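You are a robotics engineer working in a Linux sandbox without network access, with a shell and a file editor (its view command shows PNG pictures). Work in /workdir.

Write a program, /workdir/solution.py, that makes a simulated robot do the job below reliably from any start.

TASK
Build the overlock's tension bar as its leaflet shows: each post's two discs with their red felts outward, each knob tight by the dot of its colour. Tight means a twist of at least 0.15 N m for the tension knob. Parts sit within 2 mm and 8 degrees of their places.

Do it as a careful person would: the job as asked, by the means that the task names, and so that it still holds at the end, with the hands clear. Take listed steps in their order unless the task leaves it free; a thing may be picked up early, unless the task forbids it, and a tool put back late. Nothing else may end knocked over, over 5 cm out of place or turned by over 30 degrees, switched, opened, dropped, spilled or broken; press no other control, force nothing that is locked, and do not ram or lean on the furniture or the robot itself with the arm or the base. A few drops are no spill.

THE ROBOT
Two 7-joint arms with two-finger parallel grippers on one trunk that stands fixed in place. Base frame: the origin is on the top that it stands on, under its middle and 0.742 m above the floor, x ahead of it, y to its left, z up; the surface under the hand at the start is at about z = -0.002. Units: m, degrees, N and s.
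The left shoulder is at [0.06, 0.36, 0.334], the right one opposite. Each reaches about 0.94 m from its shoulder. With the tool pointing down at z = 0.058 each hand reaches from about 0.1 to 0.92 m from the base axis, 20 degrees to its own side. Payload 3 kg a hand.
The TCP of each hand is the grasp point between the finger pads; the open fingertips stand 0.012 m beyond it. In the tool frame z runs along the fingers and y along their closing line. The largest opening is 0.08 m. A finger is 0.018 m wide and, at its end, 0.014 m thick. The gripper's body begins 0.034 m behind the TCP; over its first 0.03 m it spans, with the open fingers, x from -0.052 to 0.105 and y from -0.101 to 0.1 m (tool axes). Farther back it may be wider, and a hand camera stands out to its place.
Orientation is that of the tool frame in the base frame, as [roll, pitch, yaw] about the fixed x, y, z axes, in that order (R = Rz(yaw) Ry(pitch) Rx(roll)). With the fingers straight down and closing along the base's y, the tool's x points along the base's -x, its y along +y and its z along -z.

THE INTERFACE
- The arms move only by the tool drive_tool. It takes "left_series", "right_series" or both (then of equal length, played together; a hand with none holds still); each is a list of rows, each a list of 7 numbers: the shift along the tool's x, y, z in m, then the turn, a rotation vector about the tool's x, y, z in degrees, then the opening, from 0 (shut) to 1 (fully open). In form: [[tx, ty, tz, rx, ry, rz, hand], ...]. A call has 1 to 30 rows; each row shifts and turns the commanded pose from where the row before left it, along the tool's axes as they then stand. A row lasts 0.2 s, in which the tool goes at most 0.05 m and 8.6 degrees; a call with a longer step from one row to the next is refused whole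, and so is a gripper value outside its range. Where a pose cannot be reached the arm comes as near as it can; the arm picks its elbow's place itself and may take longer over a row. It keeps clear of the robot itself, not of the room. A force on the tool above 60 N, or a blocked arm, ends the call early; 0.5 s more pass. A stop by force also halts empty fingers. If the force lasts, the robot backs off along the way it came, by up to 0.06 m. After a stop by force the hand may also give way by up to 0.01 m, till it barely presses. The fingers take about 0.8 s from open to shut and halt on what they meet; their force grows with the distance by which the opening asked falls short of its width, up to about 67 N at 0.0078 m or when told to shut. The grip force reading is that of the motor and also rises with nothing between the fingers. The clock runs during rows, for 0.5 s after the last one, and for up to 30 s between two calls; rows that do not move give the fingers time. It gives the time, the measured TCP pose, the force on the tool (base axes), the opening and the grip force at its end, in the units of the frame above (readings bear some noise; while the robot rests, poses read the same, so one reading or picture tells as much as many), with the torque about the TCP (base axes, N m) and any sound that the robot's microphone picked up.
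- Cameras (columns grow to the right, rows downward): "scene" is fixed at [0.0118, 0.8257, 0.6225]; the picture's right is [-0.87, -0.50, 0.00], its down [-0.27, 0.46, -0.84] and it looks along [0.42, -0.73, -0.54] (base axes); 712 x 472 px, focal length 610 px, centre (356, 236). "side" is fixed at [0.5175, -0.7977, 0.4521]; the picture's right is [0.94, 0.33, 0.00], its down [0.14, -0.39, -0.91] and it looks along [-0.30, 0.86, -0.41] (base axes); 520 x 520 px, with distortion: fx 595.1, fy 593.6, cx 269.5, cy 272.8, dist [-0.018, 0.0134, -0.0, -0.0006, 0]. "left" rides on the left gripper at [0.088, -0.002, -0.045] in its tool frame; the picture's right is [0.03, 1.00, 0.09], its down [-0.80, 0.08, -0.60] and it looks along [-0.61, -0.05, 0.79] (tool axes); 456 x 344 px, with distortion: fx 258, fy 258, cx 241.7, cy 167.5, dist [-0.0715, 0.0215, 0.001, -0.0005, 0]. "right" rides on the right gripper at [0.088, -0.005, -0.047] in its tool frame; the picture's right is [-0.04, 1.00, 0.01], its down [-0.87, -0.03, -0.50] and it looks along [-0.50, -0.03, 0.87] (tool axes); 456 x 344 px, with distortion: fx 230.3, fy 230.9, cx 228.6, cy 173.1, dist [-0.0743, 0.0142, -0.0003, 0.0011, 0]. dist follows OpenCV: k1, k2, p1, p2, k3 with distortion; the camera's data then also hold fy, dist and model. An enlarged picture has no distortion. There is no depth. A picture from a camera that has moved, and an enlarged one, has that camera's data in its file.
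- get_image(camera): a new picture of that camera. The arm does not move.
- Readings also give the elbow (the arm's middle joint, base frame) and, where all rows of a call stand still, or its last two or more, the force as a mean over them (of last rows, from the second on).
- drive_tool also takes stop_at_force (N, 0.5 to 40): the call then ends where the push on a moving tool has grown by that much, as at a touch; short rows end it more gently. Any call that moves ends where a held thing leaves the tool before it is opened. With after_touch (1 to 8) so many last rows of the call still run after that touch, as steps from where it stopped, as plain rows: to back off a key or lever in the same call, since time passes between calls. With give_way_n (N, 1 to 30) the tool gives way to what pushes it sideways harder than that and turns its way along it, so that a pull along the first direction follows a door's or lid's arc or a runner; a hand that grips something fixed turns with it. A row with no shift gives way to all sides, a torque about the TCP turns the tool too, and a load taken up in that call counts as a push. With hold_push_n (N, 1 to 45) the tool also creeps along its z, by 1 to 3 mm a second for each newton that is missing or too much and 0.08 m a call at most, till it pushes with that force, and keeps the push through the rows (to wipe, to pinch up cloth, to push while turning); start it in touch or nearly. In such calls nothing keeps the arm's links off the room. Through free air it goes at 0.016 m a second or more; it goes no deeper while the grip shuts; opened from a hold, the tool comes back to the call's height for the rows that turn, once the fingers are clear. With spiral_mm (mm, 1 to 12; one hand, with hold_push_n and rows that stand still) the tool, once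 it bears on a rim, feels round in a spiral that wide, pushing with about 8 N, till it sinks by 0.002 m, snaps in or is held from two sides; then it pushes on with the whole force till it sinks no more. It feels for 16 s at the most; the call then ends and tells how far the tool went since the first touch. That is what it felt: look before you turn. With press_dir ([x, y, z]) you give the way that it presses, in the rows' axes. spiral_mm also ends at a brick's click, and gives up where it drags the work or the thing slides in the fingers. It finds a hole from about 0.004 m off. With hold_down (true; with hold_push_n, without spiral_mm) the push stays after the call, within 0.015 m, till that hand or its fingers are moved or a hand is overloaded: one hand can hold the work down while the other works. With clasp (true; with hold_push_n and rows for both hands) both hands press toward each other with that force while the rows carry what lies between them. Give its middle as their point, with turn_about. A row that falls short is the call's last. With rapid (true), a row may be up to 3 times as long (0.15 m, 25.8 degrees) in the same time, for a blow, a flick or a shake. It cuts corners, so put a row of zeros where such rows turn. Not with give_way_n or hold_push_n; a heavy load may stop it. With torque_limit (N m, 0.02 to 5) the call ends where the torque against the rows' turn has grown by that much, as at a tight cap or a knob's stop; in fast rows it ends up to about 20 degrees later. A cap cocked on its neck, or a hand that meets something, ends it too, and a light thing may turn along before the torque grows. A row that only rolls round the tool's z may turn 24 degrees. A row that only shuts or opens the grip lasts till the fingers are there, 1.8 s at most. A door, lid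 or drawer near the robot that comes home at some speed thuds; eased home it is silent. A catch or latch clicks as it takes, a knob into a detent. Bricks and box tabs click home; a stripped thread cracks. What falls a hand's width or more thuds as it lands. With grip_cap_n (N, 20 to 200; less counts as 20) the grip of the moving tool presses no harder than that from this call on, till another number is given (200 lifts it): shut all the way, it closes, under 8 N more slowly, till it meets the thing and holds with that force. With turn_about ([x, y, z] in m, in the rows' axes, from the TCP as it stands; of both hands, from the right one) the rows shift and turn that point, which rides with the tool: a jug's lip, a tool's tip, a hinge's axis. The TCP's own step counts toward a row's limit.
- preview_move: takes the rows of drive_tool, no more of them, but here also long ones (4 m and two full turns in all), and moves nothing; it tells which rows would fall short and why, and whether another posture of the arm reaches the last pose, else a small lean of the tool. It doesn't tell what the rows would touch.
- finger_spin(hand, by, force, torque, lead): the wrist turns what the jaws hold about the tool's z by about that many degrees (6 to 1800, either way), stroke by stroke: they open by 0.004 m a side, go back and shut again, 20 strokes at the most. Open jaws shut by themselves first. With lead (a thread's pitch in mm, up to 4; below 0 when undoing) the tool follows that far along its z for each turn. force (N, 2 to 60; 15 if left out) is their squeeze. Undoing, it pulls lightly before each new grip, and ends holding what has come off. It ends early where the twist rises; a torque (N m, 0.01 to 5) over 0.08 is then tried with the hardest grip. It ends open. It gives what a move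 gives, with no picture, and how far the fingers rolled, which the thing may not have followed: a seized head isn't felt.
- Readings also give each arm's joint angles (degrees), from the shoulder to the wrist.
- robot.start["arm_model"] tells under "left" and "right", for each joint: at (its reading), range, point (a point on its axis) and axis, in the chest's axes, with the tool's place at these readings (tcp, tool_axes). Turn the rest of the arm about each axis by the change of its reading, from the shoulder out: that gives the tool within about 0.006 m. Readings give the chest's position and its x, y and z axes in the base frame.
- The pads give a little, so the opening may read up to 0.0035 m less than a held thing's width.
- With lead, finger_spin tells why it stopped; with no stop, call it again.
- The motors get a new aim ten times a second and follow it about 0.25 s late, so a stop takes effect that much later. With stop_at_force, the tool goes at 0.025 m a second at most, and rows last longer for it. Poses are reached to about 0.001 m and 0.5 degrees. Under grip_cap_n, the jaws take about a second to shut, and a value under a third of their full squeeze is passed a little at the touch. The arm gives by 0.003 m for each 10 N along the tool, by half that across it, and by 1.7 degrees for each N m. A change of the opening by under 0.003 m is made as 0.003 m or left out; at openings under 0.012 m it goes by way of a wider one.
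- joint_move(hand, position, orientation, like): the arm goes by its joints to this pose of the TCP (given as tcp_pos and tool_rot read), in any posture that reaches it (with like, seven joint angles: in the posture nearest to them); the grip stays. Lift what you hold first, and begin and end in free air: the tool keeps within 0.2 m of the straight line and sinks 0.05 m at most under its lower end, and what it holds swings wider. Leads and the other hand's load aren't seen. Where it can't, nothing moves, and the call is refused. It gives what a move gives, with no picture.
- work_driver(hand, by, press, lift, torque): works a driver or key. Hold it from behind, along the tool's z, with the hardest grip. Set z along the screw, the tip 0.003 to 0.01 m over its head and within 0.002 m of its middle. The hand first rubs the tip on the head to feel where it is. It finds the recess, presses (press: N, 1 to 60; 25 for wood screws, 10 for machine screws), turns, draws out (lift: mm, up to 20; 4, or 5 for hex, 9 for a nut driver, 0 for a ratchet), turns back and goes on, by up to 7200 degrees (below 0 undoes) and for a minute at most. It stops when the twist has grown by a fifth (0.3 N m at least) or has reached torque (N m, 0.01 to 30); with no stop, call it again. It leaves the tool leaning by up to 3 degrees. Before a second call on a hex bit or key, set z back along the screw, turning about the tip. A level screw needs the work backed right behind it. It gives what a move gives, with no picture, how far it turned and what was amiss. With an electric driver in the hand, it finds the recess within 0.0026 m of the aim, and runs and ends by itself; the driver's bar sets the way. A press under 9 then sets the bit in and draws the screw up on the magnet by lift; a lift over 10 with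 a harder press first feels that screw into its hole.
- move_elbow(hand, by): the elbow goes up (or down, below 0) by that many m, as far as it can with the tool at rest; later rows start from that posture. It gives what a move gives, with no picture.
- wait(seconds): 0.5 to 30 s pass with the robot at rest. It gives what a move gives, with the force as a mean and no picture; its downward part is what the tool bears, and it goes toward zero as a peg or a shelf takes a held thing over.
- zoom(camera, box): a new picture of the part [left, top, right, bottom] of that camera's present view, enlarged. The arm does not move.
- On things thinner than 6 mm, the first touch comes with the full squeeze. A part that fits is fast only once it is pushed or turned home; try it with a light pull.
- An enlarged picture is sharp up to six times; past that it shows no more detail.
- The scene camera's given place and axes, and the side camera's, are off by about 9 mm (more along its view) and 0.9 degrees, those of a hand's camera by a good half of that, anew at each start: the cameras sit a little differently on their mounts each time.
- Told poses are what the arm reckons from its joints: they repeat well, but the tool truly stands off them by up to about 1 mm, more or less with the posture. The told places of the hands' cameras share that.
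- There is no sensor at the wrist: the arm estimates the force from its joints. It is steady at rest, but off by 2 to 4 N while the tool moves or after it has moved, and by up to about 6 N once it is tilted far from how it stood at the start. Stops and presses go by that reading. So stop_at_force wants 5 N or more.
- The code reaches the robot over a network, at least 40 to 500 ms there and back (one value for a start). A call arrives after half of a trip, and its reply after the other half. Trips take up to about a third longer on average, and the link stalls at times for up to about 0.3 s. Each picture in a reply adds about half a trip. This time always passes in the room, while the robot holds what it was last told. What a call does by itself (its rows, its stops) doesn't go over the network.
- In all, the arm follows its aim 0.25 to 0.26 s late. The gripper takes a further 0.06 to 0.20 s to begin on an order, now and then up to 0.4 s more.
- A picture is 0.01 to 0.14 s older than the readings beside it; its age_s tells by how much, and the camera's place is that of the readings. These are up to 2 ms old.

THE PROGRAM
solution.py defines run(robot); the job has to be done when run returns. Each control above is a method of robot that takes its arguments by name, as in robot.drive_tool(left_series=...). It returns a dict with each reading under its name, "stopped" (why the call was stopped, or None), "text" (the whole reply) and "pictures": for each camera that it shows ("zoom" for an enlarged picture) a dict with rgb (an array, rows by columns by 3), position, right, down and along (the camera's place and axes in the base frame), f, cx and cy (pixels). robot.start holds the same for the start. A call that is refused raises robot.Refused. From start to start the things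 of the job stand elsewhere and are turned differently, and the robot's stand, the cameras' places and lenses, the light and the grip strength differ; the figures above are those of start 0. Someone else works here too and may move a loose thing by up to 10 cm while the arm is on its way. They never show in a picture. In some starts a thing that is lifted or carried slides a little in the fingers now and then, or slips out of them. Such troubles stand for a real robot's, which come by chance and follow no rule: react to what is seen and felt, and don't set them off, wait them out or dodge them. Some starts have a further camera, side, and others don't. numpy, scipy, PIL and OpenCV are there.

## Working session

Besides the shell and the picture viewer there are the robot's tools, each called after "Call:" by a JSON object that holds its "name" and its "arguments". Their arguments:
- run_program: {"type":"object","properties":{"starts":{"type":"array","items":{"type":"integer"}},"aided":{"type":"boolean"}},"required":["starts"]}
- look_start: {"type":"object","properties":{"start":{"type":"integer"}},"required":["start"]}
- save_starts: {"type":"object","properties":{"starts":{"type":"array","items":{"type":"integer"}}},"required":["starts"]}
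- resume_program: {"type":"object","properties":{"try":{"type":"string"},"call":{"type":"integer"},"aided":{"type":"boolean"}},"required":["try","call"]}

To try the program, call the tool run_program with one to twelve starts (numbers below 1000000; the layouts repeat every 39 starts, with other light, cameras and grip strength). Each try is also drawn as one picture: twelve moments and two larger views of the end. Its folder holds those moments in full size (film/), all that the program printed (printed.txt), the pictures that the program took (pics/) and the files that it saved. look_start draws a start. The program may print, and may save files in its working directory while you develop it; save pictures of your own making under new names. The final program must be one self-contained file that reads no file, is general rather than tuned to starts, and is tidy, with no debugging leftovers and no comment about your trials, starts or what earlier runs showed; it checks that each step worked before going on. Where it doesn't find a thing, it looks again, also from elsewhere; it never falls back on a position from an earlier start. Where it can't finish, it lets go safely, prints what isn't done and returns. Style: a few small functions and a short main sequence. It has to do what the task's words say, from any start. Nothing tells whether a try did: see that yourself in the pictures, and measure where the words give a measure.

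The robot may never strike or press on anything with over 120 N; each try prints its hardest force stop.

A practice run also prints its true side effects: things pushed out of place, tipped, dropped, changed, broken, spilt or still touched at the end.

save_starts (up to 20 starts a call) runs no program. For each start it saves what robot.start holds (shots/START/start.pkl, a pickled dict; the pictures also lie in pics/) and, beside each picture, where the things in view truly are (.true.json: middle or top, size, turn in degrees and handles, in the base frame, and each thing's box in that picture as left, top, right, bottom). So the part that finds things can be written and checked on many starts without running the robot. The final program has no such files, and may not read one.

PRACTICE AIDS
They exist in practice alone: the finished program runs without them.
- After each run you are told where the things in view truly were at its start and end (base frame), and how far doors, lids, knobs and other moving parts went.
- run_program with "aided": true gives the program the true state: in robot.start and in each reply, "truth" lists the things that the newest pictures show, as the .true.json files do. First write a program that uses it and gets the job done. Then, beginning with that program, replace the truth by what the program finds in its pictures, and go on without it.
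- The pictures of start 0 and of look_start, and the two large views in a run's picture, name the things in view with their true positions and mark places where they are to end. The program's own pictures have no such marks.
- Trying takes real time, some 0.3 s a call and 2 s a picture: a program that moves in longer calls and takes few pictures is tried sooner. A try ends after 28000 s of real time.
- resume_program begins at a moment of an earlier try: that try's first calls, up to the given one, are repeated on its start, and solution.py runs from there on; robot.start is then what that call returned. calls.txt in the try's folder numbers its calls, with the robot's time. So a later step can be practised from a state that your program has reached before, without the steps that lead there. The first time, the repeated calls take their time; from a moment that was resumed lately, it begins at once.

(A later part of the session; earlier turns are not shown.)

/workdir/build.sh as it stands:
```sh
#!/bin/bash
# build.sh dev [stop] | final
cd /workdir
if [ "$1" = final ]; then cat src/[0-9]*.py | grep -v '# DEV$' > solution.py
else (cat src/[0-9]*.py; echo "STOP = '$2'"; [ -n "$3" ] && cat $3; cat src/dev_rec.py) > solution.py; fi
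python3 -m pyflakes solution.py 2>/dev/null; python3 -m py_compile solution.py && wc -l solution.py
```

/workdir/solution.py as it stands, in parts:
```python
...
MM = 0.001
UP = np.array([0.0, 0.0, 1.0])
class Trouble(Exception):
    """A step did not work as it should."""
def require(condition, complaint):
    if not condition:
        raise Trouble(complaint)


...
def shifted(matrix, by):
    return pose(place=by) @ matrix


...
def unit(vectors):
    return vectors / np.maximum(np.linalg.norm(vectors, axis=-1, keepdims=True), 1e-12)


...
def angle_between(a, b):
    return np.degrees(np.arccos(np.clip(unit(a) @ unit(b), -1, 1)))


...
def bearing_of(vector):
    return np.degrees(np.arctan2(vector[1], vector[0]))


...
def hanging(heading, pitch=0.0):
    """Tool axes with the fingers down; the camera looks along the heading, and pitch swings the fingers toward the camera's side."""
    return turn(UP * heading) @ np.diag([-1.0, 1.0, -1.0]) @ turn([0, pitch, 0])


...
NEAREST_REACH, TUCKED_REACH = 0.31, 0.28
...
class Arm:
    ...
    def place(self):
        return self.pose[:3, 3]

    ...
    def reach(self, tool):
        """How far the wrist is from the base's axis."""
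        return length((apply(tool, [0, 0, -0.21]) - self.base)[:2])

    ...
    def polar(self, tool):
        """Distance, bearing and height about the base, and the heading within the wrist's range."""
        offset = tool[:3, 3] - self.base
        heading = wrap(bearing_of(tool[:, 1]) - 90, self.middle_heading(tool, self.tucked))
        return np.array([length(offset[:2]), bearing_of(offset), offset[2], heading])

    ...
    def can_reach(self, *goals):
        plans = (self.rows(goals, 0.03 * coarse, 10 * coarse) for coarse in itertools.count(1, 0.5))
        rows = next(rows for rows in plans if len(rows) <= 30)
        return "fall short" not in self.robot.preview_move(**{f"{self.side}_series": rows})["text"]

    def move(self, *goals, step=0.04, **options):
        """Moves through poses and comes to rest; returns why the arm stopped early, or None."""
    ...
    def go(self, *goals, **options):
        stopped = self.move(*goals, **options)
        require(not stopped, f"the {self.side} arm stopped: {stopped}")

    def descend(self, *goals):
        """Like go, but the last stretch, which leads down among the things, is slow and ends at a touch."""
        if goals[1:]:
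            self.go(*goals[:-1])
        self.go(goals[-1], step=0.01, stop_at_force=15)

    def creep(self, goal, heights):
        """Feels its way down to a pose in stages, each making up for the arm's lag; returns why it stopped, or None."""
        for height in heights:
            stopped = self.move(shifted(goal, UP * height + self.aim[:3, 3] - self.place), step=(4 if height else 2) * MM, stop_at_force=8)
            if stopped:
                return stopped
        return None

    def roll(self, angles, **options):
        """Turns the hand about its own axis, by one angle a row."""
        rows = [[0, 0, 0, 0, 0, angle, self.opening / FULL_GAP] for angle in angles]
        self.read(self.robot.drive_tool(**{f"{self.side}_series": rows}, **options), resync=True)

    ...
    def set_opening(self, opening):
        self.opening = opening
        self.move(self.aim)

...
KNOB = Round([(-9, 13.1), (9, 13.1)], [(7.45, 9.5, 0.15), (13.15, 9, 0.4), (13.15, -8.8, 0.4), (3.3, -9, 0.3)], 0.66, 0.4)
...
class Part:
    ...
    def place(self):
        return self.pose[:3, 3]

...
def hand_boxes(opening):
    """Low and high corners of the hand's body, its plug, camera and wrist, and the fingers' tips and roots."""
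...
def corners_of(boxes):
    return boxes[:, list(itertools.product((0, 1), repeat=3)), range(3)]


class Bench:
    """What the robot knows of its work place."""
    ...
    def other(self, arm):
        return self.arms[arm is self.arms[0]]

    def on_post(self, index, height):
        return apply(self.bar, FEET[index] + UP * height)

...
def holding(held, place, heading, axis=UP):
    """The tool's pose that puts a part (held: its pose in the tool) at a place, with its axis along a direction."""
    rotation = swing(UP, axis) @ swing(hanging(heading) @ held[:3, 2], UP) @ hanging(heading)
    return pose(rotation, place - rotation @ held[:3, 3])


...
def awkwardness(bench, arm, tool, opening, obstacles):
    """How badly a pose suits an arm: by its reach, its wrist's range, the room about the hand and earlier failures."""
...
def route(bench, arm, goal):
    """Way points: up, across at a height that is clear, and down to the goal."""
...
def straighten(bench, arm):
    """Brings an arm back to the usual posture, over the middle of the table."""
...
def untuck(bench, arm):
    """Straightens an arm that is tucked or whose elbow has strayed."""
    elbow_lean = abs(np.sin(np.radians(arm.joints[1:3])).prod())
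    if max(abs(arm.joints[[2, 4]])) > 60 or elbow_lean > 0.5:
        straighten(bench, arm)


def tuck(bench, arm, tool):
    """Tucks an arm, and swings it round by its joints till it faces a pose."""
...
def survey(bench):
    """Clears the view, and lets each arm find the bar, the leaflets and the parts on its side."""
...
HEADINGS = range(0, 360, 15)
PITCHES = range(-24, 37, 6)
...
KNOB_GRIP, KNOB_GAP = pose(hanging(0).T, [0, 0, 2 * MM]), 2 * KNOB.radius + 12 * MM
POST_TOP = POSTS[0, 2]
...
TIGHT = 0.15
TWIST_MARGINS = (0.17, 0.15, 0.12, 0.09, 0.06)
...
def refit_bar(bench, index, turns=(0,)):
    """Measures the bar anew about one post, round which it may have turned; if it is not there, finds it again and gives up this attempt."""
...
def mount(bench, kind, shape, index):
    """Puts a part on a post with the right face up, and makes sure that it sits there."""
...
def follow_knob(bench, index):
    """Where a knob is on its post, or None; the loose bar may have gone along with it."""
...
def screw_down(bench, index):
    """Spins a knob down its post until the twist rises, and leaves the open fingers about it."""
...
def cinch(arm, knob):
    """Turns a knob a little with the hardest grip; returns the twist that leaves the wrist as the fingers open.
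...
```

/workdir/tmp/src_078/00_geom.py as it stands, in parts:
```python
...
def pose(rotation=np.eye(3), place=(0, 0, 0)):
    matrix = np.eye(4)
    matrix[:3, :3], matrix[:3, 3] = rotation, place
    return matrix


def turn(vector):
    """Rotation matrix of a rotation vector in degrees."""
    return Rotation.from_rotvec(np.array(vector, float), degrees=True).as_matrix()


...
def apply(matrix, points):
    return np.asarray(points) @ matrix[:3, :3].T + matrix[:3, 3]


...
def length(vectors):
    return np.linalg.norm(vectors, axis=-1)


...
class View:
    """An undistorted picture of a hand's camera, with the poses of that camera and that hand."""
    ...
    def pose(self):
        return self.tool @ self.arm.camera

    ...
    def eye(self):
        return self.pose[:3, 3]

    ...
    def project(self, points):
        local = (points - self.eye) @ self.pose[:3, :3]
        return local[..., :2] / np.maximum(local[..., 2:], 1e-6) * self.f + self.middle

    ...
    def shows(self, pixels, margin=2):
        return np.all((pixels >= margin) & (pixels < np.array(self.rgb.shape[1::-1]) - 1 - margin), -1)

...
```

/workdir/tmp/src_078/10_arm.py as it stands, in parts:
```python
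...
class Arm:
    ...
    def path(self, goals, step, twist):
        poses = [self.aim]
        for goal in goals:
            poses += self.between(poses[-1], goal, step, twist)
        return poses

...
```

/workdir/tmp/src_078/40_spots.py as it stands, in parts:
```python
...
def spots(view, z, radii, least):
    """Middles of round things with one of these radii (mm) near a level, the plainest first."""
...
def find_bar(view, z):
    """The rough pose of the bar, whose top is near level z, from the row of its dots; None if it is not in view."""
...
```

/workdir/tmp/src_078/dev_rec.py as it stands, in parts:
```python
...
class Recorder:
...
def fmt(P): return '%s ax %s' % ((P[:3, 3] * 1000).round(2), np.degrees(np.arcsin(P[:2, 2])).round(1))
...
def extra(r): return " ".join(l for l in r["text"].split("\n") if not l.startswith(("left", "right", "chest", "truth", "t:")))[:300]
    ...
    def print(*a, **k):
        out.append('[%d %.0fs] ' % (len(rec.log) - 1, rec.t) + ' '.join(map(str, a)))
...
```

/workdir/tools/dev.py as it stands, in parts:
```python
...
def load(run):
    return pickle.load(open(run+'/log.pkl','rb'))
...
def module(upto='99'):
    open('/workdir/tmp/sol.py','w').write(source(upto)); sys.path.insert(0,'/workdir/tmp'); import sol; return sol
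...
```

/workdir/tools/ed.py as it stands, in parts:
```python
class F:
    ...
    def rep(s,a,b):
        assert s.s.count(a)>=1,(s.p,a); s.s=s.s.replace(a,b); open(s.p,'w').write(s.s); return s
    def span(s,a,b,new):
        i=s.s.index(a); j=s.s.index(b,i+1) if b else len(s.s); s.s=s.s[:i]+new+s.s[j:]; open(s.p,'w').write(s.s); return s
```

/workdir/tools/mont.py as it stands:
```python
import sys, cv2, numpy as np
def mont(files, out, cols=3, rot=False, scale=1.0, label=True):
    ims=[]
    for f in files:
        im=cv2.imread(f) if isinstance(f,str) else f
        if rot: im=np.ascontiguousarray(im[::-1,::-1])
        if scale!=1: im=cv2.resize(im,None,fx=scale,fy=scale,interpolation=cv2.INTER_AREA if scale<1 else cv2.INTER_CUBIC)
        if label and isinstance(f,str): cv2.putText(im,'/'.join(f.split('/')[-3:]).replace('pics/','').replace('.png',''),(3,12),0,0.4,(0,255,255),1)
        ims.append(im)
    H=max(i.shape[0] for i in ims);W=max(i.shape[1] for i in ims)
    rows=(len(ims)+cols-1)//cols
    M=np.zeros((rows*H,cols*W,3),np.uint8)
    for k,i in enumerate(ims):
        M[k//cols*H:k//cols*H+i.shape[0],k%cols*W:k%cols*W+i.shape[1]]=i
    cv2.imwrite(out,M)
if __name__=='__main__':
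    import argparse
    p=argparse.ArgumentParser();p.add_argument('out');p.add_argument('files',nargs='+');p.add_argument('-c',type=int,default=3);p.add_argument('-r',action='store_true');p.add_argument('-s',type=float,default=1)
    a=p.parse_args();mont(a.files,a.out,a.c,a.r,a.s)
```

View /workdir/tmp/b.png

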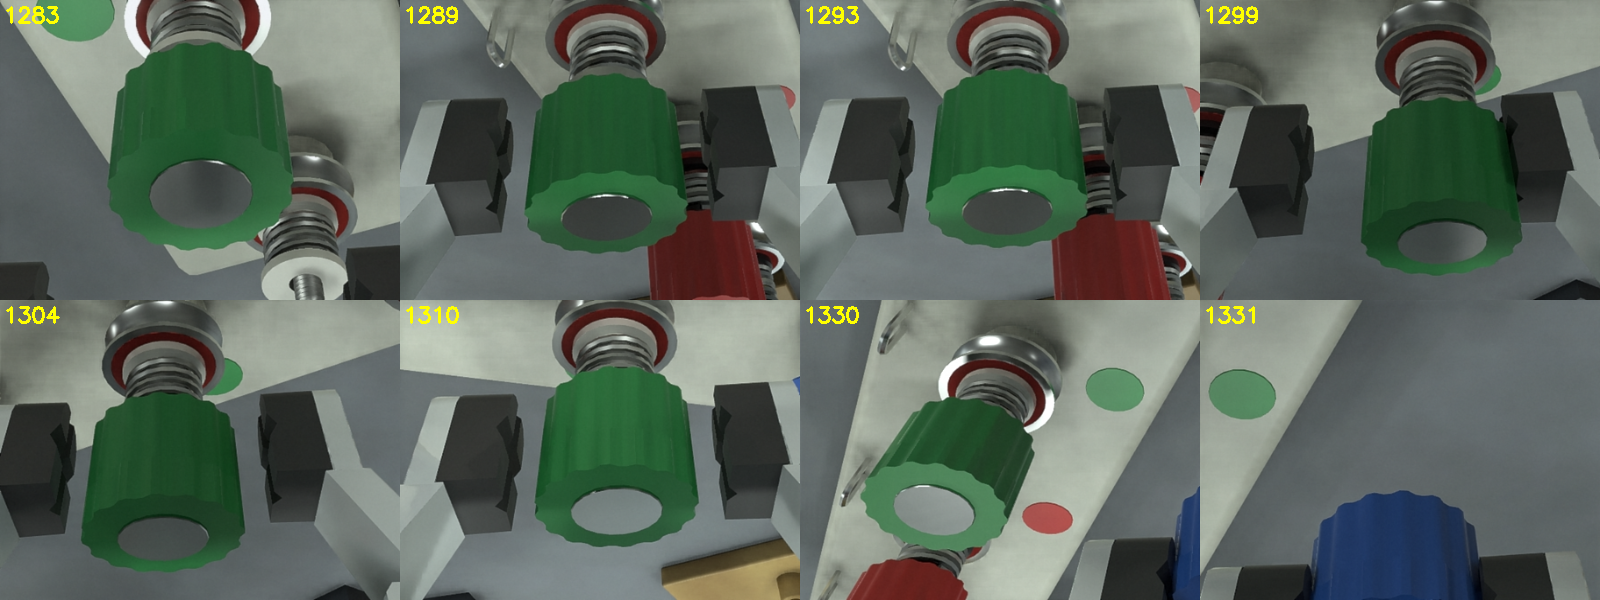

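View /workdir/tmp/a.png

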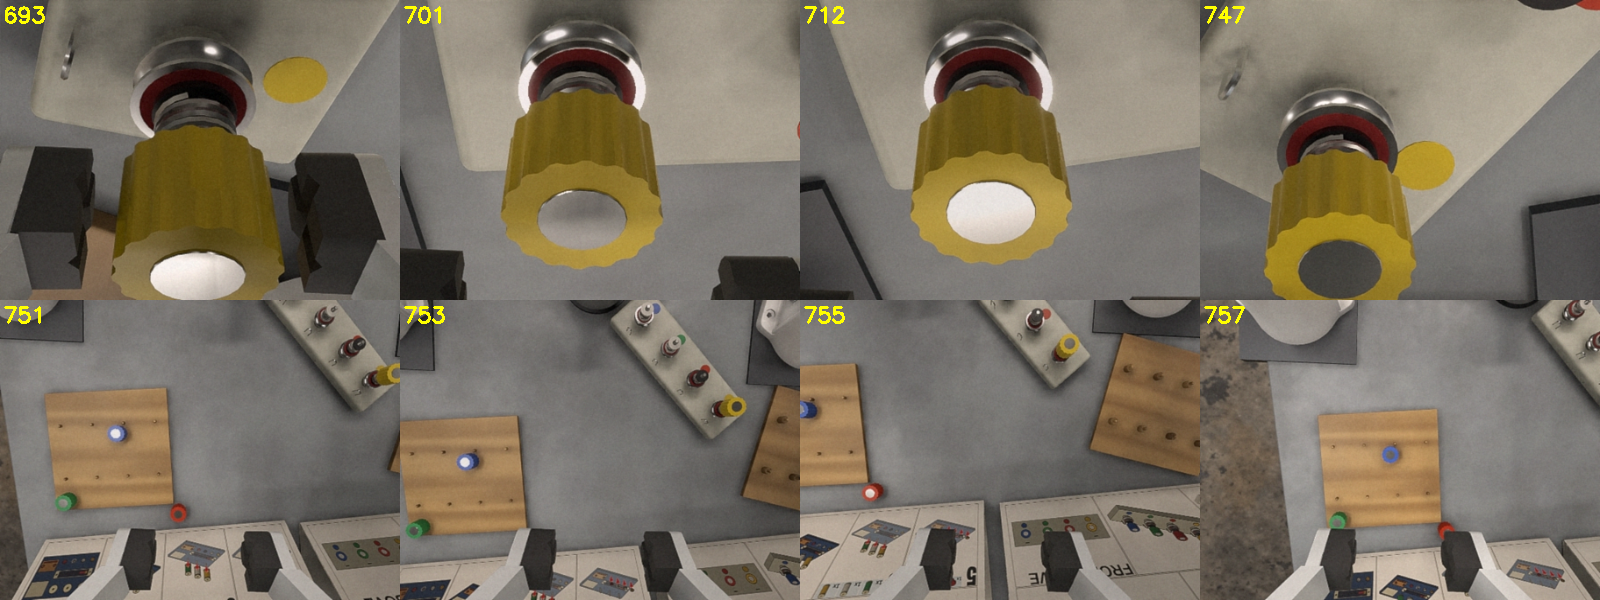

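```bash
cd /workdir && cat src/60_survey.py
```

```text
# ---------------------------------------------------------------- getting to know the work place

STRIPS = (0.08, 0.24, 0.40)
COARSE_TO_FINE = (3, 2, 1, 0.6, 0.4, 0.35)


def lookout(arm, x, y, ahead=5):
    """The tool's pose in which its camera is high over this place and looks down, and so many degrees ahead."""
    axis = arm.camera[:3, 2]
    tool = pose(hanging(0, np.degrees(np.arctan2(-axis[0], axis[2])) - ahead))
    return shifted(tool, [x, y, 0.37] - apply(tool, arm.camera[:3, 3]))


def sight_bar(bench):
    """The bar's pose as the arm in use sees it from where it is, with the views; None if it doesn't see it."""
    arm, overview = bench.arm, bench.arm.overview()
    guesses = (find_bar(overview, level) for level in (BAR_TOP, 0, 2 * BAR_TOP))
    rough = next((guess for guess in guesses if guess is not None), None)
    if rough is None:
        return None
    views = [arm.look(apply(rough, middle), 0.03) for middle in (DOTS + POSTS) / 2]
    placed, score = fit(bench.bar_shape, rough, views, [3, 3, 3, 1, 1, 1], reaches=COARSE_TO_FINE)
    print("  bar seen", arm.side, fmt(placed), "%.2f" % score)  # DEV
    return (placed, views) if score > 0.4 else None


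def seek_bar(bench):
    arm = bench.arm
    for x, y in [(0.3, 0.08), (0.25, 0), (0.33, -0.1), (0.27, 0.2)]:
        goal = lookout(arm, x, y * arm.sign)
        arm.go(*(route(bench, arm, goal) if bench.leaflets else [goal]))
        sight = sight_bar(bench)
        if sight:
            return sight
    raise Trouble("the bar is not to be seen")


def levelled(placed):
    return pose(turn(UP * bearing_of(placed[:, 0])), placed[:3, 3])


def solve_camera(arm, sights):
    """The camera's pose in the hand that makes the sights of the bar agree; the first, far one counts less."""
    marks, first = np.r_[DOTS, POSTS], levelled(sights[0][0])
    seen = [(views[0].tool, apply(inverse(views[0].pose) @ placed, marks)) for placed, views in sights]

    def errors(change):
        camera, bar = nudged(arm.mount, change[:6]), nudged(first, [*change[6:9], 0, 0, change[9]])
        gaps = np.array([apply(tool @ camera, points) - apply(bar, marks) for tool, points in seen]) / MM
        return np.r_[0.3 * gaps[0].ravel(), gaps[1:].ravel(), change[:3] / 20, change[3:6] / 1.5]

    return nudged(arm.mount, optimize.least_squares(errors, np.zeros(10)).x[:6])


def align_with_fingers(arm):
    """Settles the camera's height and roll in the hand, which the sights of the bar leave loose."""
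    views = [arm.look(apply(arm.pose, [0.009, side * (arm.gap / 2 + 0.005), 0.008]), 0.014) for side in (-1, 1)]
    tool = views[0].tool
    placed, score = best(fit(FingersShape(), shifted(tool, UP * dz * MM), views, [0.5, 0.5, 2, 0.01, 0.01, 0.01]) for dz in range(-5, 6))
    print("  fingers", fmt(inverse(tool) @ placed), "%.2f" % score)  # DEV
    if score > 0.6:
        arm.camera = inverse(placed) @ tool @ arm.camera


def calibrate(bench):
    """Finds the bar, and from several sights of it how the camera of the arm in use truly sits and what it sees as white."""
    arm = bench.arm
    sights = [seek_bar(bench)]
    rough = sights[0][0]
    for twist in (45, 125, -35, 5, 85):
        if len(sights) < 4:
            rotation = hanging(arm.middle_heading(rough, False) + twist * arm.sign)
            arm.go(pose(rotation, rough[:3, 3] + UP * 0.16))
            sights += filter(None, [sight_bar(bench)])
    require(len(sights) > 2, "the bar is not to be seen from close by")
    placed, views = sights[-1]
    seen = inverse(views[0].pose) @ placed
    arm.camera = solve_camera(arm, sights)
    align_with_fingers(arm)
    bench.bar = bench.home = levelled(views[0].pose @ seen)
    arm.white = np.median([colour_at(view, bench.bar @ pose(place=dot), [11], percent=65) for view, dot in zip(views, DOTS)], 0)
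    print("CAL", arm.side, (inverse(arm.mount) @ arm.camera)[:3, 3] * 1000, turn_of(inverse(arm.mount) @ arm.camera), fmt(views[0].pose @ seen), arm.white)  # DEV
    bench.robot.keep(arm.side, (arm.camera, arm.white))  # DEV


def look_down(bench, x, y):
    """Brings the nearer arm's camera high over a place, with the fingers out of its way; returns that arm."""
    arm = bench.arms[0 if y > 0 else 1]
    use(bench, arm)
    arm.opening = FULL_GAP
    arm.go(*route(bench, arm, lookout(arm, x, y)))
    return arm


def scan(bench, x, y, width=0.095, least=0.42):
    """Looks down from a place, and lists anew the loose parts on the strip of table that runs under it."""
    arm = look_down(bench, x, y)
    view, (normal, offset) = arm.overview(), bench.leaflets
    places = spots(view, bench.table + 0.02, [9, 13], least)
    places = places[(abs(places[:, 1] - y) < width) & (places @ normal > offset + 5 * MM)]
    places = places[length(places[:, None] - apply(bench.bar, DOTS)).min(1) > 4 * MM]
    known = bench.parts
    bench.parts = [part for part in known if abs(part.place[1] - y) > width - 0.01 or not view.sees(part.place[None])[0]]
    for place in places[:24]:
        part = identify(arm.look(place, 0.028), view.on_level(view.project(place), bench.table + 0.014))
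        if part and bench.is_loose(part.place):
            print("    spot", part.kind, name(part), fmt(part.pose), "%.2f" % part.score, check(bench, part))  # DEV
            part.kind = next((twin.kind for twin in part.twins(known) if twin.kind.endswith(part.kind)), part.kind)
            twins = part.twins(bench.parts)
            bench.parts = [other for other in bench.parts if other not in twins] + [max(twins + [part], key=lambda twin: twin.score)]


def look_ahead(arm, x, ahead):
    """Views toward the leaflets, from over each strip on an arm's side."""
    views = []
    for y in STRIPS[::-1]:
        arm.go(lookout(arm, x, y * arm.sign, ahead))
        views.append(arm.overview())
    return views


def survey(bench):
    """Clears the view, and lets each arm find the bar, the leaflets and the parts on its side."""
    for arm in bench.arms:
        arm.opening = FULL_GAP
        arm.move(raised(arm.aim, arm.rest[2, 3]), arm.rest)
        arm.settle(REST_JOINTS)
    views = []
    for arm in bench.arms:
        use(bench, arm)
        views += look_ahead(arm, 0.3, 35)
        calibrate(bench)
        known = find_leaflets(views, bench.table) or bench.leaflets
        bench.leaflets = known or find_leaflets(views + look_ahead(arm, 0.27, 45), bench.table)
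        require(bench.leaflets, "the leaflets are not to be seen")
        print("LEAF", bench.leaflets)  # DEV
        for y in STRIPS:
            scan(bench, 0.3, y * arm.sign)


def find(bench, kind, shape):
    """The loose part that suits best; where none is known for sure, it looks again, first nearby and then from other places."""
    def doubt(part):
        unlike = (part.shape is not shape) + (part.kind != kind) / 3
        return unlike + bench.attempts(part.place) / 3 + np.interp(part.score, [0.6, 0.75, 1], [2, 0.125, 0])

    def candidates():
        return [part for part in bench.parts if kind.endswith(part.kind)]

    strips = sorted([*STRIPS, *np.negative(STRIPS)], key=lambda y: abs(y - bench.arm.place[1]))
    scans = [(0.3, y) for y in strips] + [(x, y * stretch, 0.2, 0.3) for x, stretch in ((0.25, 0.7), (0.35, 1.15)) for y in strips]
    for count, where in enumerate(scans):
        if any(doubt(part) < (1 if count < len(strips) else 2) for part in candidates()):
            break
        scan(bench, *where)
    require(candidates(), f"no {kind} is to be seen")
    return min(candidates(), key=doubt)
```

```bash
cd /workdir && sed -n 1,85p src/40_spots.py && cat tmp/two.py && cat tools/ed.py && grep -n -E "^(DOTS|POSTS|FEET|BLOCK|BAR_TOP|COLOURS)|DOTS *=|BLOCK *=" src/*.py
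```

```text
# ---------------------------------------------------------------- finding the things in pictures

WORK_AREA = np.stack(np.mgrid[80:640, -620:620], -1) * MM
HUES, LEAST_CHROMA = np.array([50, 358, 140, 218]), (0.6, 0.4, 0.2, 0.3)


def spots(view, z, radii, least):
    """Middles of round things with one of these radii (mm) near a level, the plainest first."""
    places = np.dstack([WORK_AREA, np.full(WORK_AREA.shape[:2], z)])
    pixels = view.project(places)
    logs = sample(view.logs, pixels)
    grain = ((cv2.Sobel(logs, -1, 0, 1) + 1j * cv2.Sobel(logs, -1, 1, 0)) ** 2).sum(2)
    grain *= view.shows(pixels) / (abs(grain) + 0.02)
    offsets = np.arange(-18, 19)[:, None] + 1j * np.arange(-18, 19)
    roundness = 0
    for radius in radii:
        band = np.exp(-(abs(offsets) - radius) ** 2 / 4)
        kernel = band / band.sum() * np.exp(2j * np.angle(offsets))
        roundness = np.maximum(roundness, cv2.filter2D(grain.real, -1, kernel.real) + cv2.filter2D(grain.imag, -1, kernel.imag))
    peaks = (roundness == ndimage.maximum_filter(roundness, 25)) & (roundness > least)
    found = places[peaks][np.argsort(-roundness[peaks])]
    return found[view.sees(found)]


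def bare_places(view, z):
    """Places on a level in the middle of the table, with how much the colour varies about each."""
    places = np.mgrid[200:420:30, -240:241:30, 0:1].reshape(3, -1).T * MM + UP * z
    places = places[view.sees(places)]
    patch = np.mgrid[-24:25:1.5, -24:25:1.5, 0:1].reshape(3, -1).T * MM
    return places, np.ptp(sample(view.logs, view.project(places[:, None] + patch)), axis=1).max(1)


def colour_at(view, placed, radii, z=0.0, percent=50):
    """The log colour along circles (mm) about the z axis of a pose."""
    points = np.stack([ring(radius, z)[:, 0] for radius in radii]) * MM
    return np.percentile(sample(view.logs, view.project(apply(placed, points))), percent, axis=(0, 1))


def chroma(colours):
    """Hue and saturation of log colours, as complex numbers."""
    return colours @ np.exp(2j * np.pi * np.arange(3) / 3)


def likeness(colour):
    """How strongly a log colour, taken against white, shows each of the four paints (0 to 1)."""
    return np.exp(-(wrap(np.angle(chroma(colour), deg=True) - HUES) / 30) ** 2) * min(abs(chroma(colour)) / 0.35, 1)


def find_bar(view, z):
    """The rough pose of the bar, whose top is near level z, from the row of its dots; None if it is not in view."""
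    places = spots(view, z, [8], 0.3)[:40]
    paints = np.array([likeness(colour_at(view, pose(place=p), [2, 4]) - colour_at(view, pose(place=p), [12.5], percent=65)) for p in places])
    most, row = 2.2, None
    for a, b in itertools.permutations(places, 2):
        if abs(length(b - a) - 62 * MM) < 8 * MM:
            gaps = length(places - (a + np.outer([-1, 0, 1, 2], b - a))[:, None])
            votes = paints[gaps.argmin(1), range(4)] * (gaps.min(1) < 5 * MM)
            if votes.sum() > most:
                most, row = votes.sum(), np.polyfit(DOTS[:, 0], places[gaps.argmin(1)], 1, w=votes)
    if row is None:
        return None
    along, middle = row
    return pose(turn(UP * bearing_of(along)), view.eye + (middle - view.eye) / length(along)) @ pose(place=-DOTS.mean(0))


def stereo_points(a, b):
    """The places of the features that two views share."""
    sift = cv2.SIFT_create(contrastThreshold=0.015)
    (keys_a, looks_a), (keys_b, looks_b) = (sift.detectAndCompute(cv2.cvtColor(v.rgb, cv2.COLOR_RGB2GRAY), None) for v in (a, b))
    if not keys_a or not keys_b:
        return np.zeros((0, 3))
    pairs = cv2.BFMatcher(crossCheck=True).match(looks_a, looks_b)
    rays_a, rays_b = a.rays([keys_a[m.queryIdx].pt for m in pairs]), b.rays([keys_b[m.trainIdx].pt for m in pairs])
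    normals = np.cross(rays_a, rays_b)
    depths = (np.cross(b.eye - a.eye, rays_b) * normals).sum(1) / np.maximum(length(normals) ** 2, 1e-9)
    meet = (abs(unit(normals) @ (b.eye - a.eye)) < 3 * MM) & (depths > 0.15) & (depths < 0.9)
    return (a.eye + rays_a * depths[:, None])[meet]


def find_leaflets(views, table):
    """The plane (normal and offset) of the leaflets, which lean back by 30 degrees; None if the views don't show it."""
    points = np.concatenate([stereo_points(a, b) for a, b in zip(views, views[1:])])
    points = points[(points[:, 2] > table + 0.03) & (points[:, 0] > 0.3)]
def scan(*a, **k): pass
def run(robot):
    bench = Bench(robot)
    survey(bench)
    res = []
    for index in range(4):
        bench.bar_shape.stacks[:] = [0.05 if i <= index else 0.032 for i in range(4)]
        print("INDEX", index, fmt(bench.bar), bearing_of(bench.bar[:, 0]))
        ok = '-'
        try:
            for arm, tools in two_hand_plans(bench, index):
                rest_hands(bench)
                ok = 'n'
                if bring_hands(bench, tools):
                    ok = 'Y'
                    arm.roll([2] * 6); print("  roll", extra(robot.last)); arm.roll([-6] * 2)
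                    print("   HELD", [(a.side, a.joints, ((a.place - tools[a][:3, 3]) * 1000).round(1), robot.last[a.side + "_wrist_force"]) for a in bench.arms])
                    robot.get_image(camera="scene")
                    break
        except Trouble as t:
            print("TROUBLE", t); ok = 'T'
        rest_hands(bench)
        print("   rest", [a.joints for a in bench.arms])
        res.append(ok)
    print("RES", ''.join(res), "yaw %.0f" % bearing_of(bench.bar[:, 0]))
class F:
    def __init__(s,n):
        import glob; s.p=glob.glob('/workdir/src/'+n+'*')[0]; s.s=open(s.p).read()
    def rep(s,a,b):
        assert s.s.count(a)>=1,(s.p,a); s.s=s.s.replace(a,b); open(s.p,'w').write(s.s); return s
    def span(s,a,b,new):
        i=s.s.index(a); j=s.s.index(b,i+1) if b else len(s.s); s.s=s.s[:i]+new+s.s[j:]; open(s.p,'w').write(s.s); return s
src/30_shapes.py:53:COLOURS = ("yellow", "red", "green", "blue")
src/30_shapes.py:54:POSTS = np.array([[x, 0, 38.3] for x in (-93, -31, 31, 93)]) * MM
src/30_shapes.py:55:FEET = POSTS * [1, 1, 0]
src/30_shapes.py:56:DOTS = FEET - [0, 27 * MM, 0]
src/30_shapes.py:57:BLOCK = np.array([[-128, -43, -30], [128, 35, -2]]) * MM
src/30_shapes.py:58:BAR_TOP, BOSS, BOARD = 22 * MM, 8 * MM, 8 * MM
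```

```bash
cd /workdir && sed -n '/^class View/,/^def /p' src/00_geom.py; cat tools/dev.py | head -60
```

```text
class View:
    """An undistorted picture of a hand's camera, with the poses of that camera and that hand."""

    def __init__(self, picture, arm):
        self.rgb, self.arm, self.gap = picture["rgb"], arm, arm.gap
        self.tool = told_pose(picture) @ inverse(arm.mount)
        self.f, self.middle = picture["f"], np.array([picture["cx"], picture["cy"]]) - 0.5

    @property
    def pose(self):
        return self.tool @ self.arm.camera

    @property
    def eye(self):
        return self.pose[:3, 3]

    @cached_property
    def logs(self):
        """Smoothed log colours, in which an edge is as strong in shade as in light."""
        return np.log(cv2.GaussianBlur(np.float32(self.rgb), (0, 0), 1.2) + 20)

    def project(self, points):
        local = (points - self.eye) @ self.pose[:3, :3]
        return local[..., :2] / np.maximum(local[..., 2:], 1e-6) * self.f + self.middle

    def rays(self, pixels):
        flat = (np.asarray(pixels) - self.middle) / self.f
        return unit(np.concatenate([flat, np.ones_like(flat[..., :1])], -1) @ self.pose[:3, :3].T)

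    def on_level(self, pixels, z):
        rays = self.rays(pixels)
        return self.eye + rays * (z - self.eye[2]) / np.minimum(rays[..., 2:], -1e-3)

    def scale(self, point):
        """Pixels per metre at a point."""
        return self.f / ((point - self.eye) @ self.pose[:3, 2])

    def shows(self, pixels, margin=2):
        return np.all((pixels >= margin) & (pixels < np.array(self.rgb.shape[1::-1]) - 1 - margin), -1)

    def sees(self, points):
        """Which points are in the picture and not behind a finger."""
        local, eye = apply(inverse(self.tool), points), apply(inverse(self.tool), self.eye)
        share = np.clip((np.array([[-9], [0], [9]]) * MM - local[:, 0]) / (eye[0] - local[:, 0]), 0, 1)
        x, y, z = np.moveaxis(local + (eye - local) * share[..., None], -1, 0) / MM
        beyond = abs(y) - self.gap / MM / 2
        hidden = (abs(x) < 9.5) & (z < 11.5) & (beyond > -0.7) & (beyond < 16.5 - np.minimum(z, 0) / 2)
        return ~hidden.any(0) & self.shows(self.project(points), 4)


def sample(image, pixels):
import sys, glob, pickle, re, cv2, numpy as np
sys.path.insert(0,'/workdir/tools')
from mont import mont
np.set_printoptions(precision=3,suppress=True,linewidth=200)
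def load(run):
    return pickle.load(open(run+'/log.pkl','rb'))
def pic(entry,cam='zoom'):
    p=entry[2]['pictures'][cam]; return dict(p,rgb=cv2.imdecode(np.frombuffer(p['rgb'],np.uint8),1))
def start_of(log):
    s=dict(log[0][2]); s['pictures']={k:pic(log[0],k) for k in s['pictures']}; return s
class Stub:
    def __init__(s,log): s.start=start_of(log)
def bgr(im,text=None):
    im=np.ascontiguousarray(im[:,:,::-1]); im=cv2.resize(im,(456,344)) if abs(im.shape[0]-344)>20 and text=='fit' else im
    if text: cv2.putText(im,str(text),(3,22),0,0.7,(0,255,255),2)
    return im
def source(upto='99'):
    return ''.join(open(f).read() for f in sorted(glob.glob('/workdir/src/[0-9]*.py')) if f.split('/')[-1][:2]<=upto)
def module(upto='99'):
    open('/workdir/tmp/sol.py','w').write(source(upto)); sys.path.insert(0,'/workdir/tmp'); import sol; return sol
CAL0={'left':[0.314,-0.074,-0.589,-4.036,-0.079,-5.451,237.184,22.64,19.263,81.303],'right':[-0.101,0.384,-0.291,1.997,2.343,-4.327,236.893,22.243,19.324,81.015]}
def draw(v,pts,im=None,col=(0,255,0),k=1):
    if im is None: im=cv2.resize(bgr(v.rgb),None,fx=k,fy=k,interpolation=cv2.INTER_CUBIC)
    for p in v.project(pts).reshape(-1,2):
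        if np.abs(p).max()<5000: cv2.circle(im,tuple(np.int32(((p+0.5)*k-0.5)*16)),12,col,-1,cv2.LINE_AA,4)
    return im
class FakeArm:
    def __init__(s,log,side,C=np.eye(4)):
        import sol
        s.log,s.side=log,side
        e=[e for e in log if side in e[2].get('pictures',{})][0]
        s.mount=sol.inverse(s.tool(0))@sol.told_pose(e[2]['pictures'][side]); s.camera=s.mount@C
    def reading(s,i):
        while 'left_tcp_pos' not in s.log[i][2]: i-=1
        return s.log[i][2]
    def tool(s,i):
        import sol
        r=s.reading(i); return sol.pose(sol.Rotation.from_euler('xyz',r[s.side+'_tool_rot'],degrees=True).as_matrix(),r[s.side+'_tcp_pos'])
    def view(s,i):
        import sol
        s.gap=s.reading(i)[s.side+'_finger_gap']; return sol.View(pic(s.log[i]),s)
def cal(x):
    import sol
    x=np.array(x); return sol.pose(sol.turn(x[:3]),x[3:6]*0.001)
def fmt(P):
    return '%s ax %s'%((P[:3,3]*1000).round(2),np.degrees(np.arcsin(P[:2,2])).round(1))
```

```bash
cd /workdir && cat > tmp/fb.py <<'E'
import sys,json; sys.path.insert(0,'tools')
from dev import *
sol=module('60')
class A: gap=0.08; mount=np.eye(4); camera=np.eye(4)
def view(f):
    j=json.load(open(f+'.json')); j['rgb']=cv2.imread(f+'.png')[...,::-1].copy()
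    v=sol.View(j,A); v.sees=lambda p:v.shows(v.project(p),4); return v
bar=sol.pose(sol.turn(sol.UP*-136),[0.1395,0.137,0.019])
print(sol.apply(bar,sol.DOTS))
for n in (751,753,755):
    v=view('runs/080_start3050/pics/%d_zoom'%n)
    for lo in (80,30):
        sol.WORK_AREA=np.stack(np.mgrid[lo:640, -620:620], -1) * sol.MM
        P=sol.spots(v,0.022,[8],0.3)[:40]
        print(n,lo,[round(1000*sol.length((P-d)[:,:2]).min()) for d in sol.apply(bar,sol.DOTS)], sol.find_bar(v,0.022) is not None)
E
python tmp/fb.py
```

```text
[[0.188 0.221 0.019]
 [0.143 0.178 0.019]
 [0.098 0.135 0.019]
 [0.054 0.092 0.019]]
751 80 [18, 11, 8, 65] False
751 30 [18, 11, 8, 65] False
753 80 [19, 16, 14, 40] False
753 30 [19, 16, 14, 5] False
755 80 [5, 5, 66, 128] False
755 30 [5, 5, 66, 128] False
```

```bash
cd /workdir && python - <<'E'
import sys; sys.path.insert(0,'tools')
from ed import F
F('60').rep("[(0.3, 0.08), (0.25, 0), (0.33, -0.1), (0.27, 0.2)]","[(0.3, 0.08), (0.25, 0), (0.33, -0.1), (0.27, 0.2), (0.22, -0.2), (0.19, -0.07), (0.19, 0.07), (0.35, 0.03)]")
F('70').span("def cinch(arm, knob):", None, '''def cinch(arm, knob):
    """Turns a knob a little with the hardest grip; returns the twist that leaves the wrist as the fingers open.
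    The hand presses down, with a share of what its grip can bear, to steady the loose bar."""
    arm.creep(holding(KNOB_GRIP, knob.place, arm.polar(arm.pose)[3]), (0,))
    arm.set_opening(0)
    arm.roll([0] * 6 + [2] * 6, hold_push_n=max(0.3 * arm.squeeze, 1))
    loaded = arm.twist
    squeeze = arm.squeeze  # DEV
    arm.set_opening(KNOB_GAP)
    print("   cinch", arm.side, squeeze, "twist %.2f" % (loaded - arm.twist))  # DEV
    return loaded - arm.twist


def pose_beside(bench, arm, place, other, pitches):
    """The best pose for a hand at a place while the other hand is at another: its cost, how far it bulges that way, and the pose."""
    toward, obstacles = unit((other - place) * [1, 1, 0]), bench.obstacles(arm, place)
    crossing, options = 6 * unit(arm.base - place) @ toward, []
    for twist, pitch in itertools.product(HEADINGS, pitches):
        tool = pose(hanging(bearing_of(toward) + twist, pitch), place)
        bulge = ((apply(tool, corners_of(hand_boxes(KNOB_GAP))) - place) @ toward).max()
        options.append((awkwardness(bench, arm, tool, KNOB_GAP, obstacles) + crossing + 50 * bulge, bulge, tool))
    return min(options, key=lambda option: option[0])


def two_hand_plans(bench, index):
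    """The ways, best first, to have one hand about a knob and the other about the farthest post: the first's arm, and each arm's pose."""
    knob, far = bench.on_post(index, bench.bar_shape.stacks[index] - 7 * MM), bench.on_post(3 if index < 2 else 0, POST_TOP - 2 * MM)
    plans = []
    for arm in bench.arms:
        helper = bench.other(arm)
        costs, bulges, tools = zip(pose_beside(bench, arm, knob, far, [0]), pose_beside(bench, helper, far, knob, PITCHES))
        print("   plan", arm.side, np.round(costs, 1), np.round(bulges, 3), ["%.2f/%.0f" % (a.reach(t), angle_between(t[:3, 2], -UP)) for a, t in zip((arm, helper), tools)])  # DEV
        both_tucked = max(arm.reach(tools[0]), helper.reach(tools[1])) < NEAREST_REACH
        if sum(costs) < 16 and sum(bulges) < length(knob - far) - 20 * MM and not both_tucked:
            plans.append((sum(costs), arm, dict(zip((arm, helper), tools))))
    return [plan[1:] for plan in sorted(plans, key=lambda plan: plan[0])]


def bring_hands(bench, tools):
    """Brings both hands from rest to their poses, a tucked arm first or else the inner one; returns whether they got there."""
    for arm in sorted(tools, key=lambda arm: (arm.reach(tools[arm]) >= NEAREST_REACH, tools[arm][0, 3])):
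        if arm.reach(tools[arm]) < NEAREST_REACH:
            tuck(bench, arm, tools[arm])
        ways = [*route(bench, arm, shifted(tools[arm], UP * 0.025)), tools[arm]]
        if not arm.can_reach(*ways):
            print("   no way", arm.side, bench.robot.last["text"][:300])  # DEV
            return False
        arm.descend(*ways)
    return True


def rest_hands(bench):
    """Opens both hands and sends them to rest, a tucked arm last or else the inner one."""
    for arm in sorted(bench.arms, key=lambda arm: (arm.tucked, -arm.place[0])):
        arm.set_opening(KNOB_GAP)
        if arm.tucked:
            arm.move(shifted(arm.aim, UP * 0.025), step=0.01)
            straighten(bench, arm)
        arm.move(*route(bench, arm, arm.rest))


def cinch_held(bench, index):
    """Cinches a knob while the other hand holds the bar by its farthest post; returns the twist, or 0 without room for both hands."""
    untuck(bench, bench.arm)
    rest_hands(bench)
    for arm, tools in two_hand_plans(bench, index):
        try:
            if bring_hands(bench, tools):
                bench.arm = arm
                bench.other(arm).set_opening(0)
                print("   HELD", [(a.side, a.tucked) for a in bench.arms], bench.other(arm).gap)  # DEV
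                knob, twists = follow_knob(bench, index), []
                require(knob, "it got away from the fingers")
                for margin in TWIST_MARGINS[1:]:
                    twists.append(cinch(arm, knob))
                    arm.roll([-8] * 2)
                    if max(twists) > TIGHT + margin:
                        break
                return max(twists)
        finally:
            rest_hands(bench)
    print("   ALONE")  # DEV
    return 0


def tighten(bench, kind, index):
    """Screws a knob down until the twist is measured with a margin, with the other hand's help where the bar turns along.
    A knob that has come off is put on again first."""
    print("TIGHTEN", index)  # DEV
    if bench.bar_shape.stacks[index] < POST_TOP:
        mount(bench, kind, KNOB, index)
    knob, arm, along = screw_down(bench, index), bench.arm, bench.bar[:3, 0]
    arm.roll([-8] * 8)
    for margin in TWIST_MARGINS:
        twist = cinch(arm, knob)
        arm.go(shifted(arm.aim, UP * 0.035), step=0.01)
        refit_bar(bench, index, range(-30, 11, 5))
        if STOP == "both": print("   forced", cinch_held(bench, index)); return  # DEV
        if twist > TIGHT + margin:
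            return
        if angle_between(along, bench.bar[:3, 0]) > 5:
            return require(max(twist, cinch_held(bench, index)) > TIGHT + 0.02, "the bar turns along with it")
    raise Trouble("it is not tight yet")
''')
E
cat > tmp/two.py <<'E'
def scan(*a, **k): pass
def run(robot):
    bench = Bench(robot)
    survey(bench)
    res = []
    for index in range(4):
        bench.bar_shape.stacks[:] = [0.05 if i <= index else 0.032 for i in range(4)]
        print("INDEX", index, fmt(bench.bar), bearing_of(bench.bar[:, 0]))
        ok = '-'
        rest_hands(bench)
        try:
            for arm, tools in two_hand_plans(bench, index):
                ok = 'n'
                try:
                    if bring_hands(bench, tools):
                        ok = 'W' if arm.tucked else 'H' if bench.other(arm).tucked else 'Y'
                        arm.roll([2] * 6); print("  roll", extra(robot.last)); arm.roll([-8] * 3); print("  roll", extra(robot.last))
                        print("   HELD", [(a.side, a.joints, ((a.place - tools[a][:3, 3]) * 1000).round(1), robot.last[a.side + "_wrist_force"]) for a in bench.arms])
                        robot.get_image(camera="scene")
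                        break
                finally:
                    rest_hands(bench)
        except Trouble as t:
            print("TROUBLE", t); ok = 'T'
        print("   rest", [a.joints for a in bench.arms])
        res.append(ok)
    print("RES", ''.join(res), "yaw %.0f" % bearing_of(bench.bar[:, 0]))
E
./build.sh dev x tmp/two.py; tail -5 runs/077_start2028/solution.py
```

```text
1702 solution.py
        rec.save(); open('out.txt', 'w').write('\n'.join(out) + '\n'); builtins.print('real %.0f s' % (_time.time() - t0), out[-1][:100] if out else '')
_run2 = run
def run(robot):
    _run2(robot)
    raise SystemExit(1)
```

```bash
cd /workdir && printf '_run2 = run\ndef run(robot):\n    _run2(robot)\n    raise SystemExit(1)\n' >> solution.py
```

```text
(no output)
```

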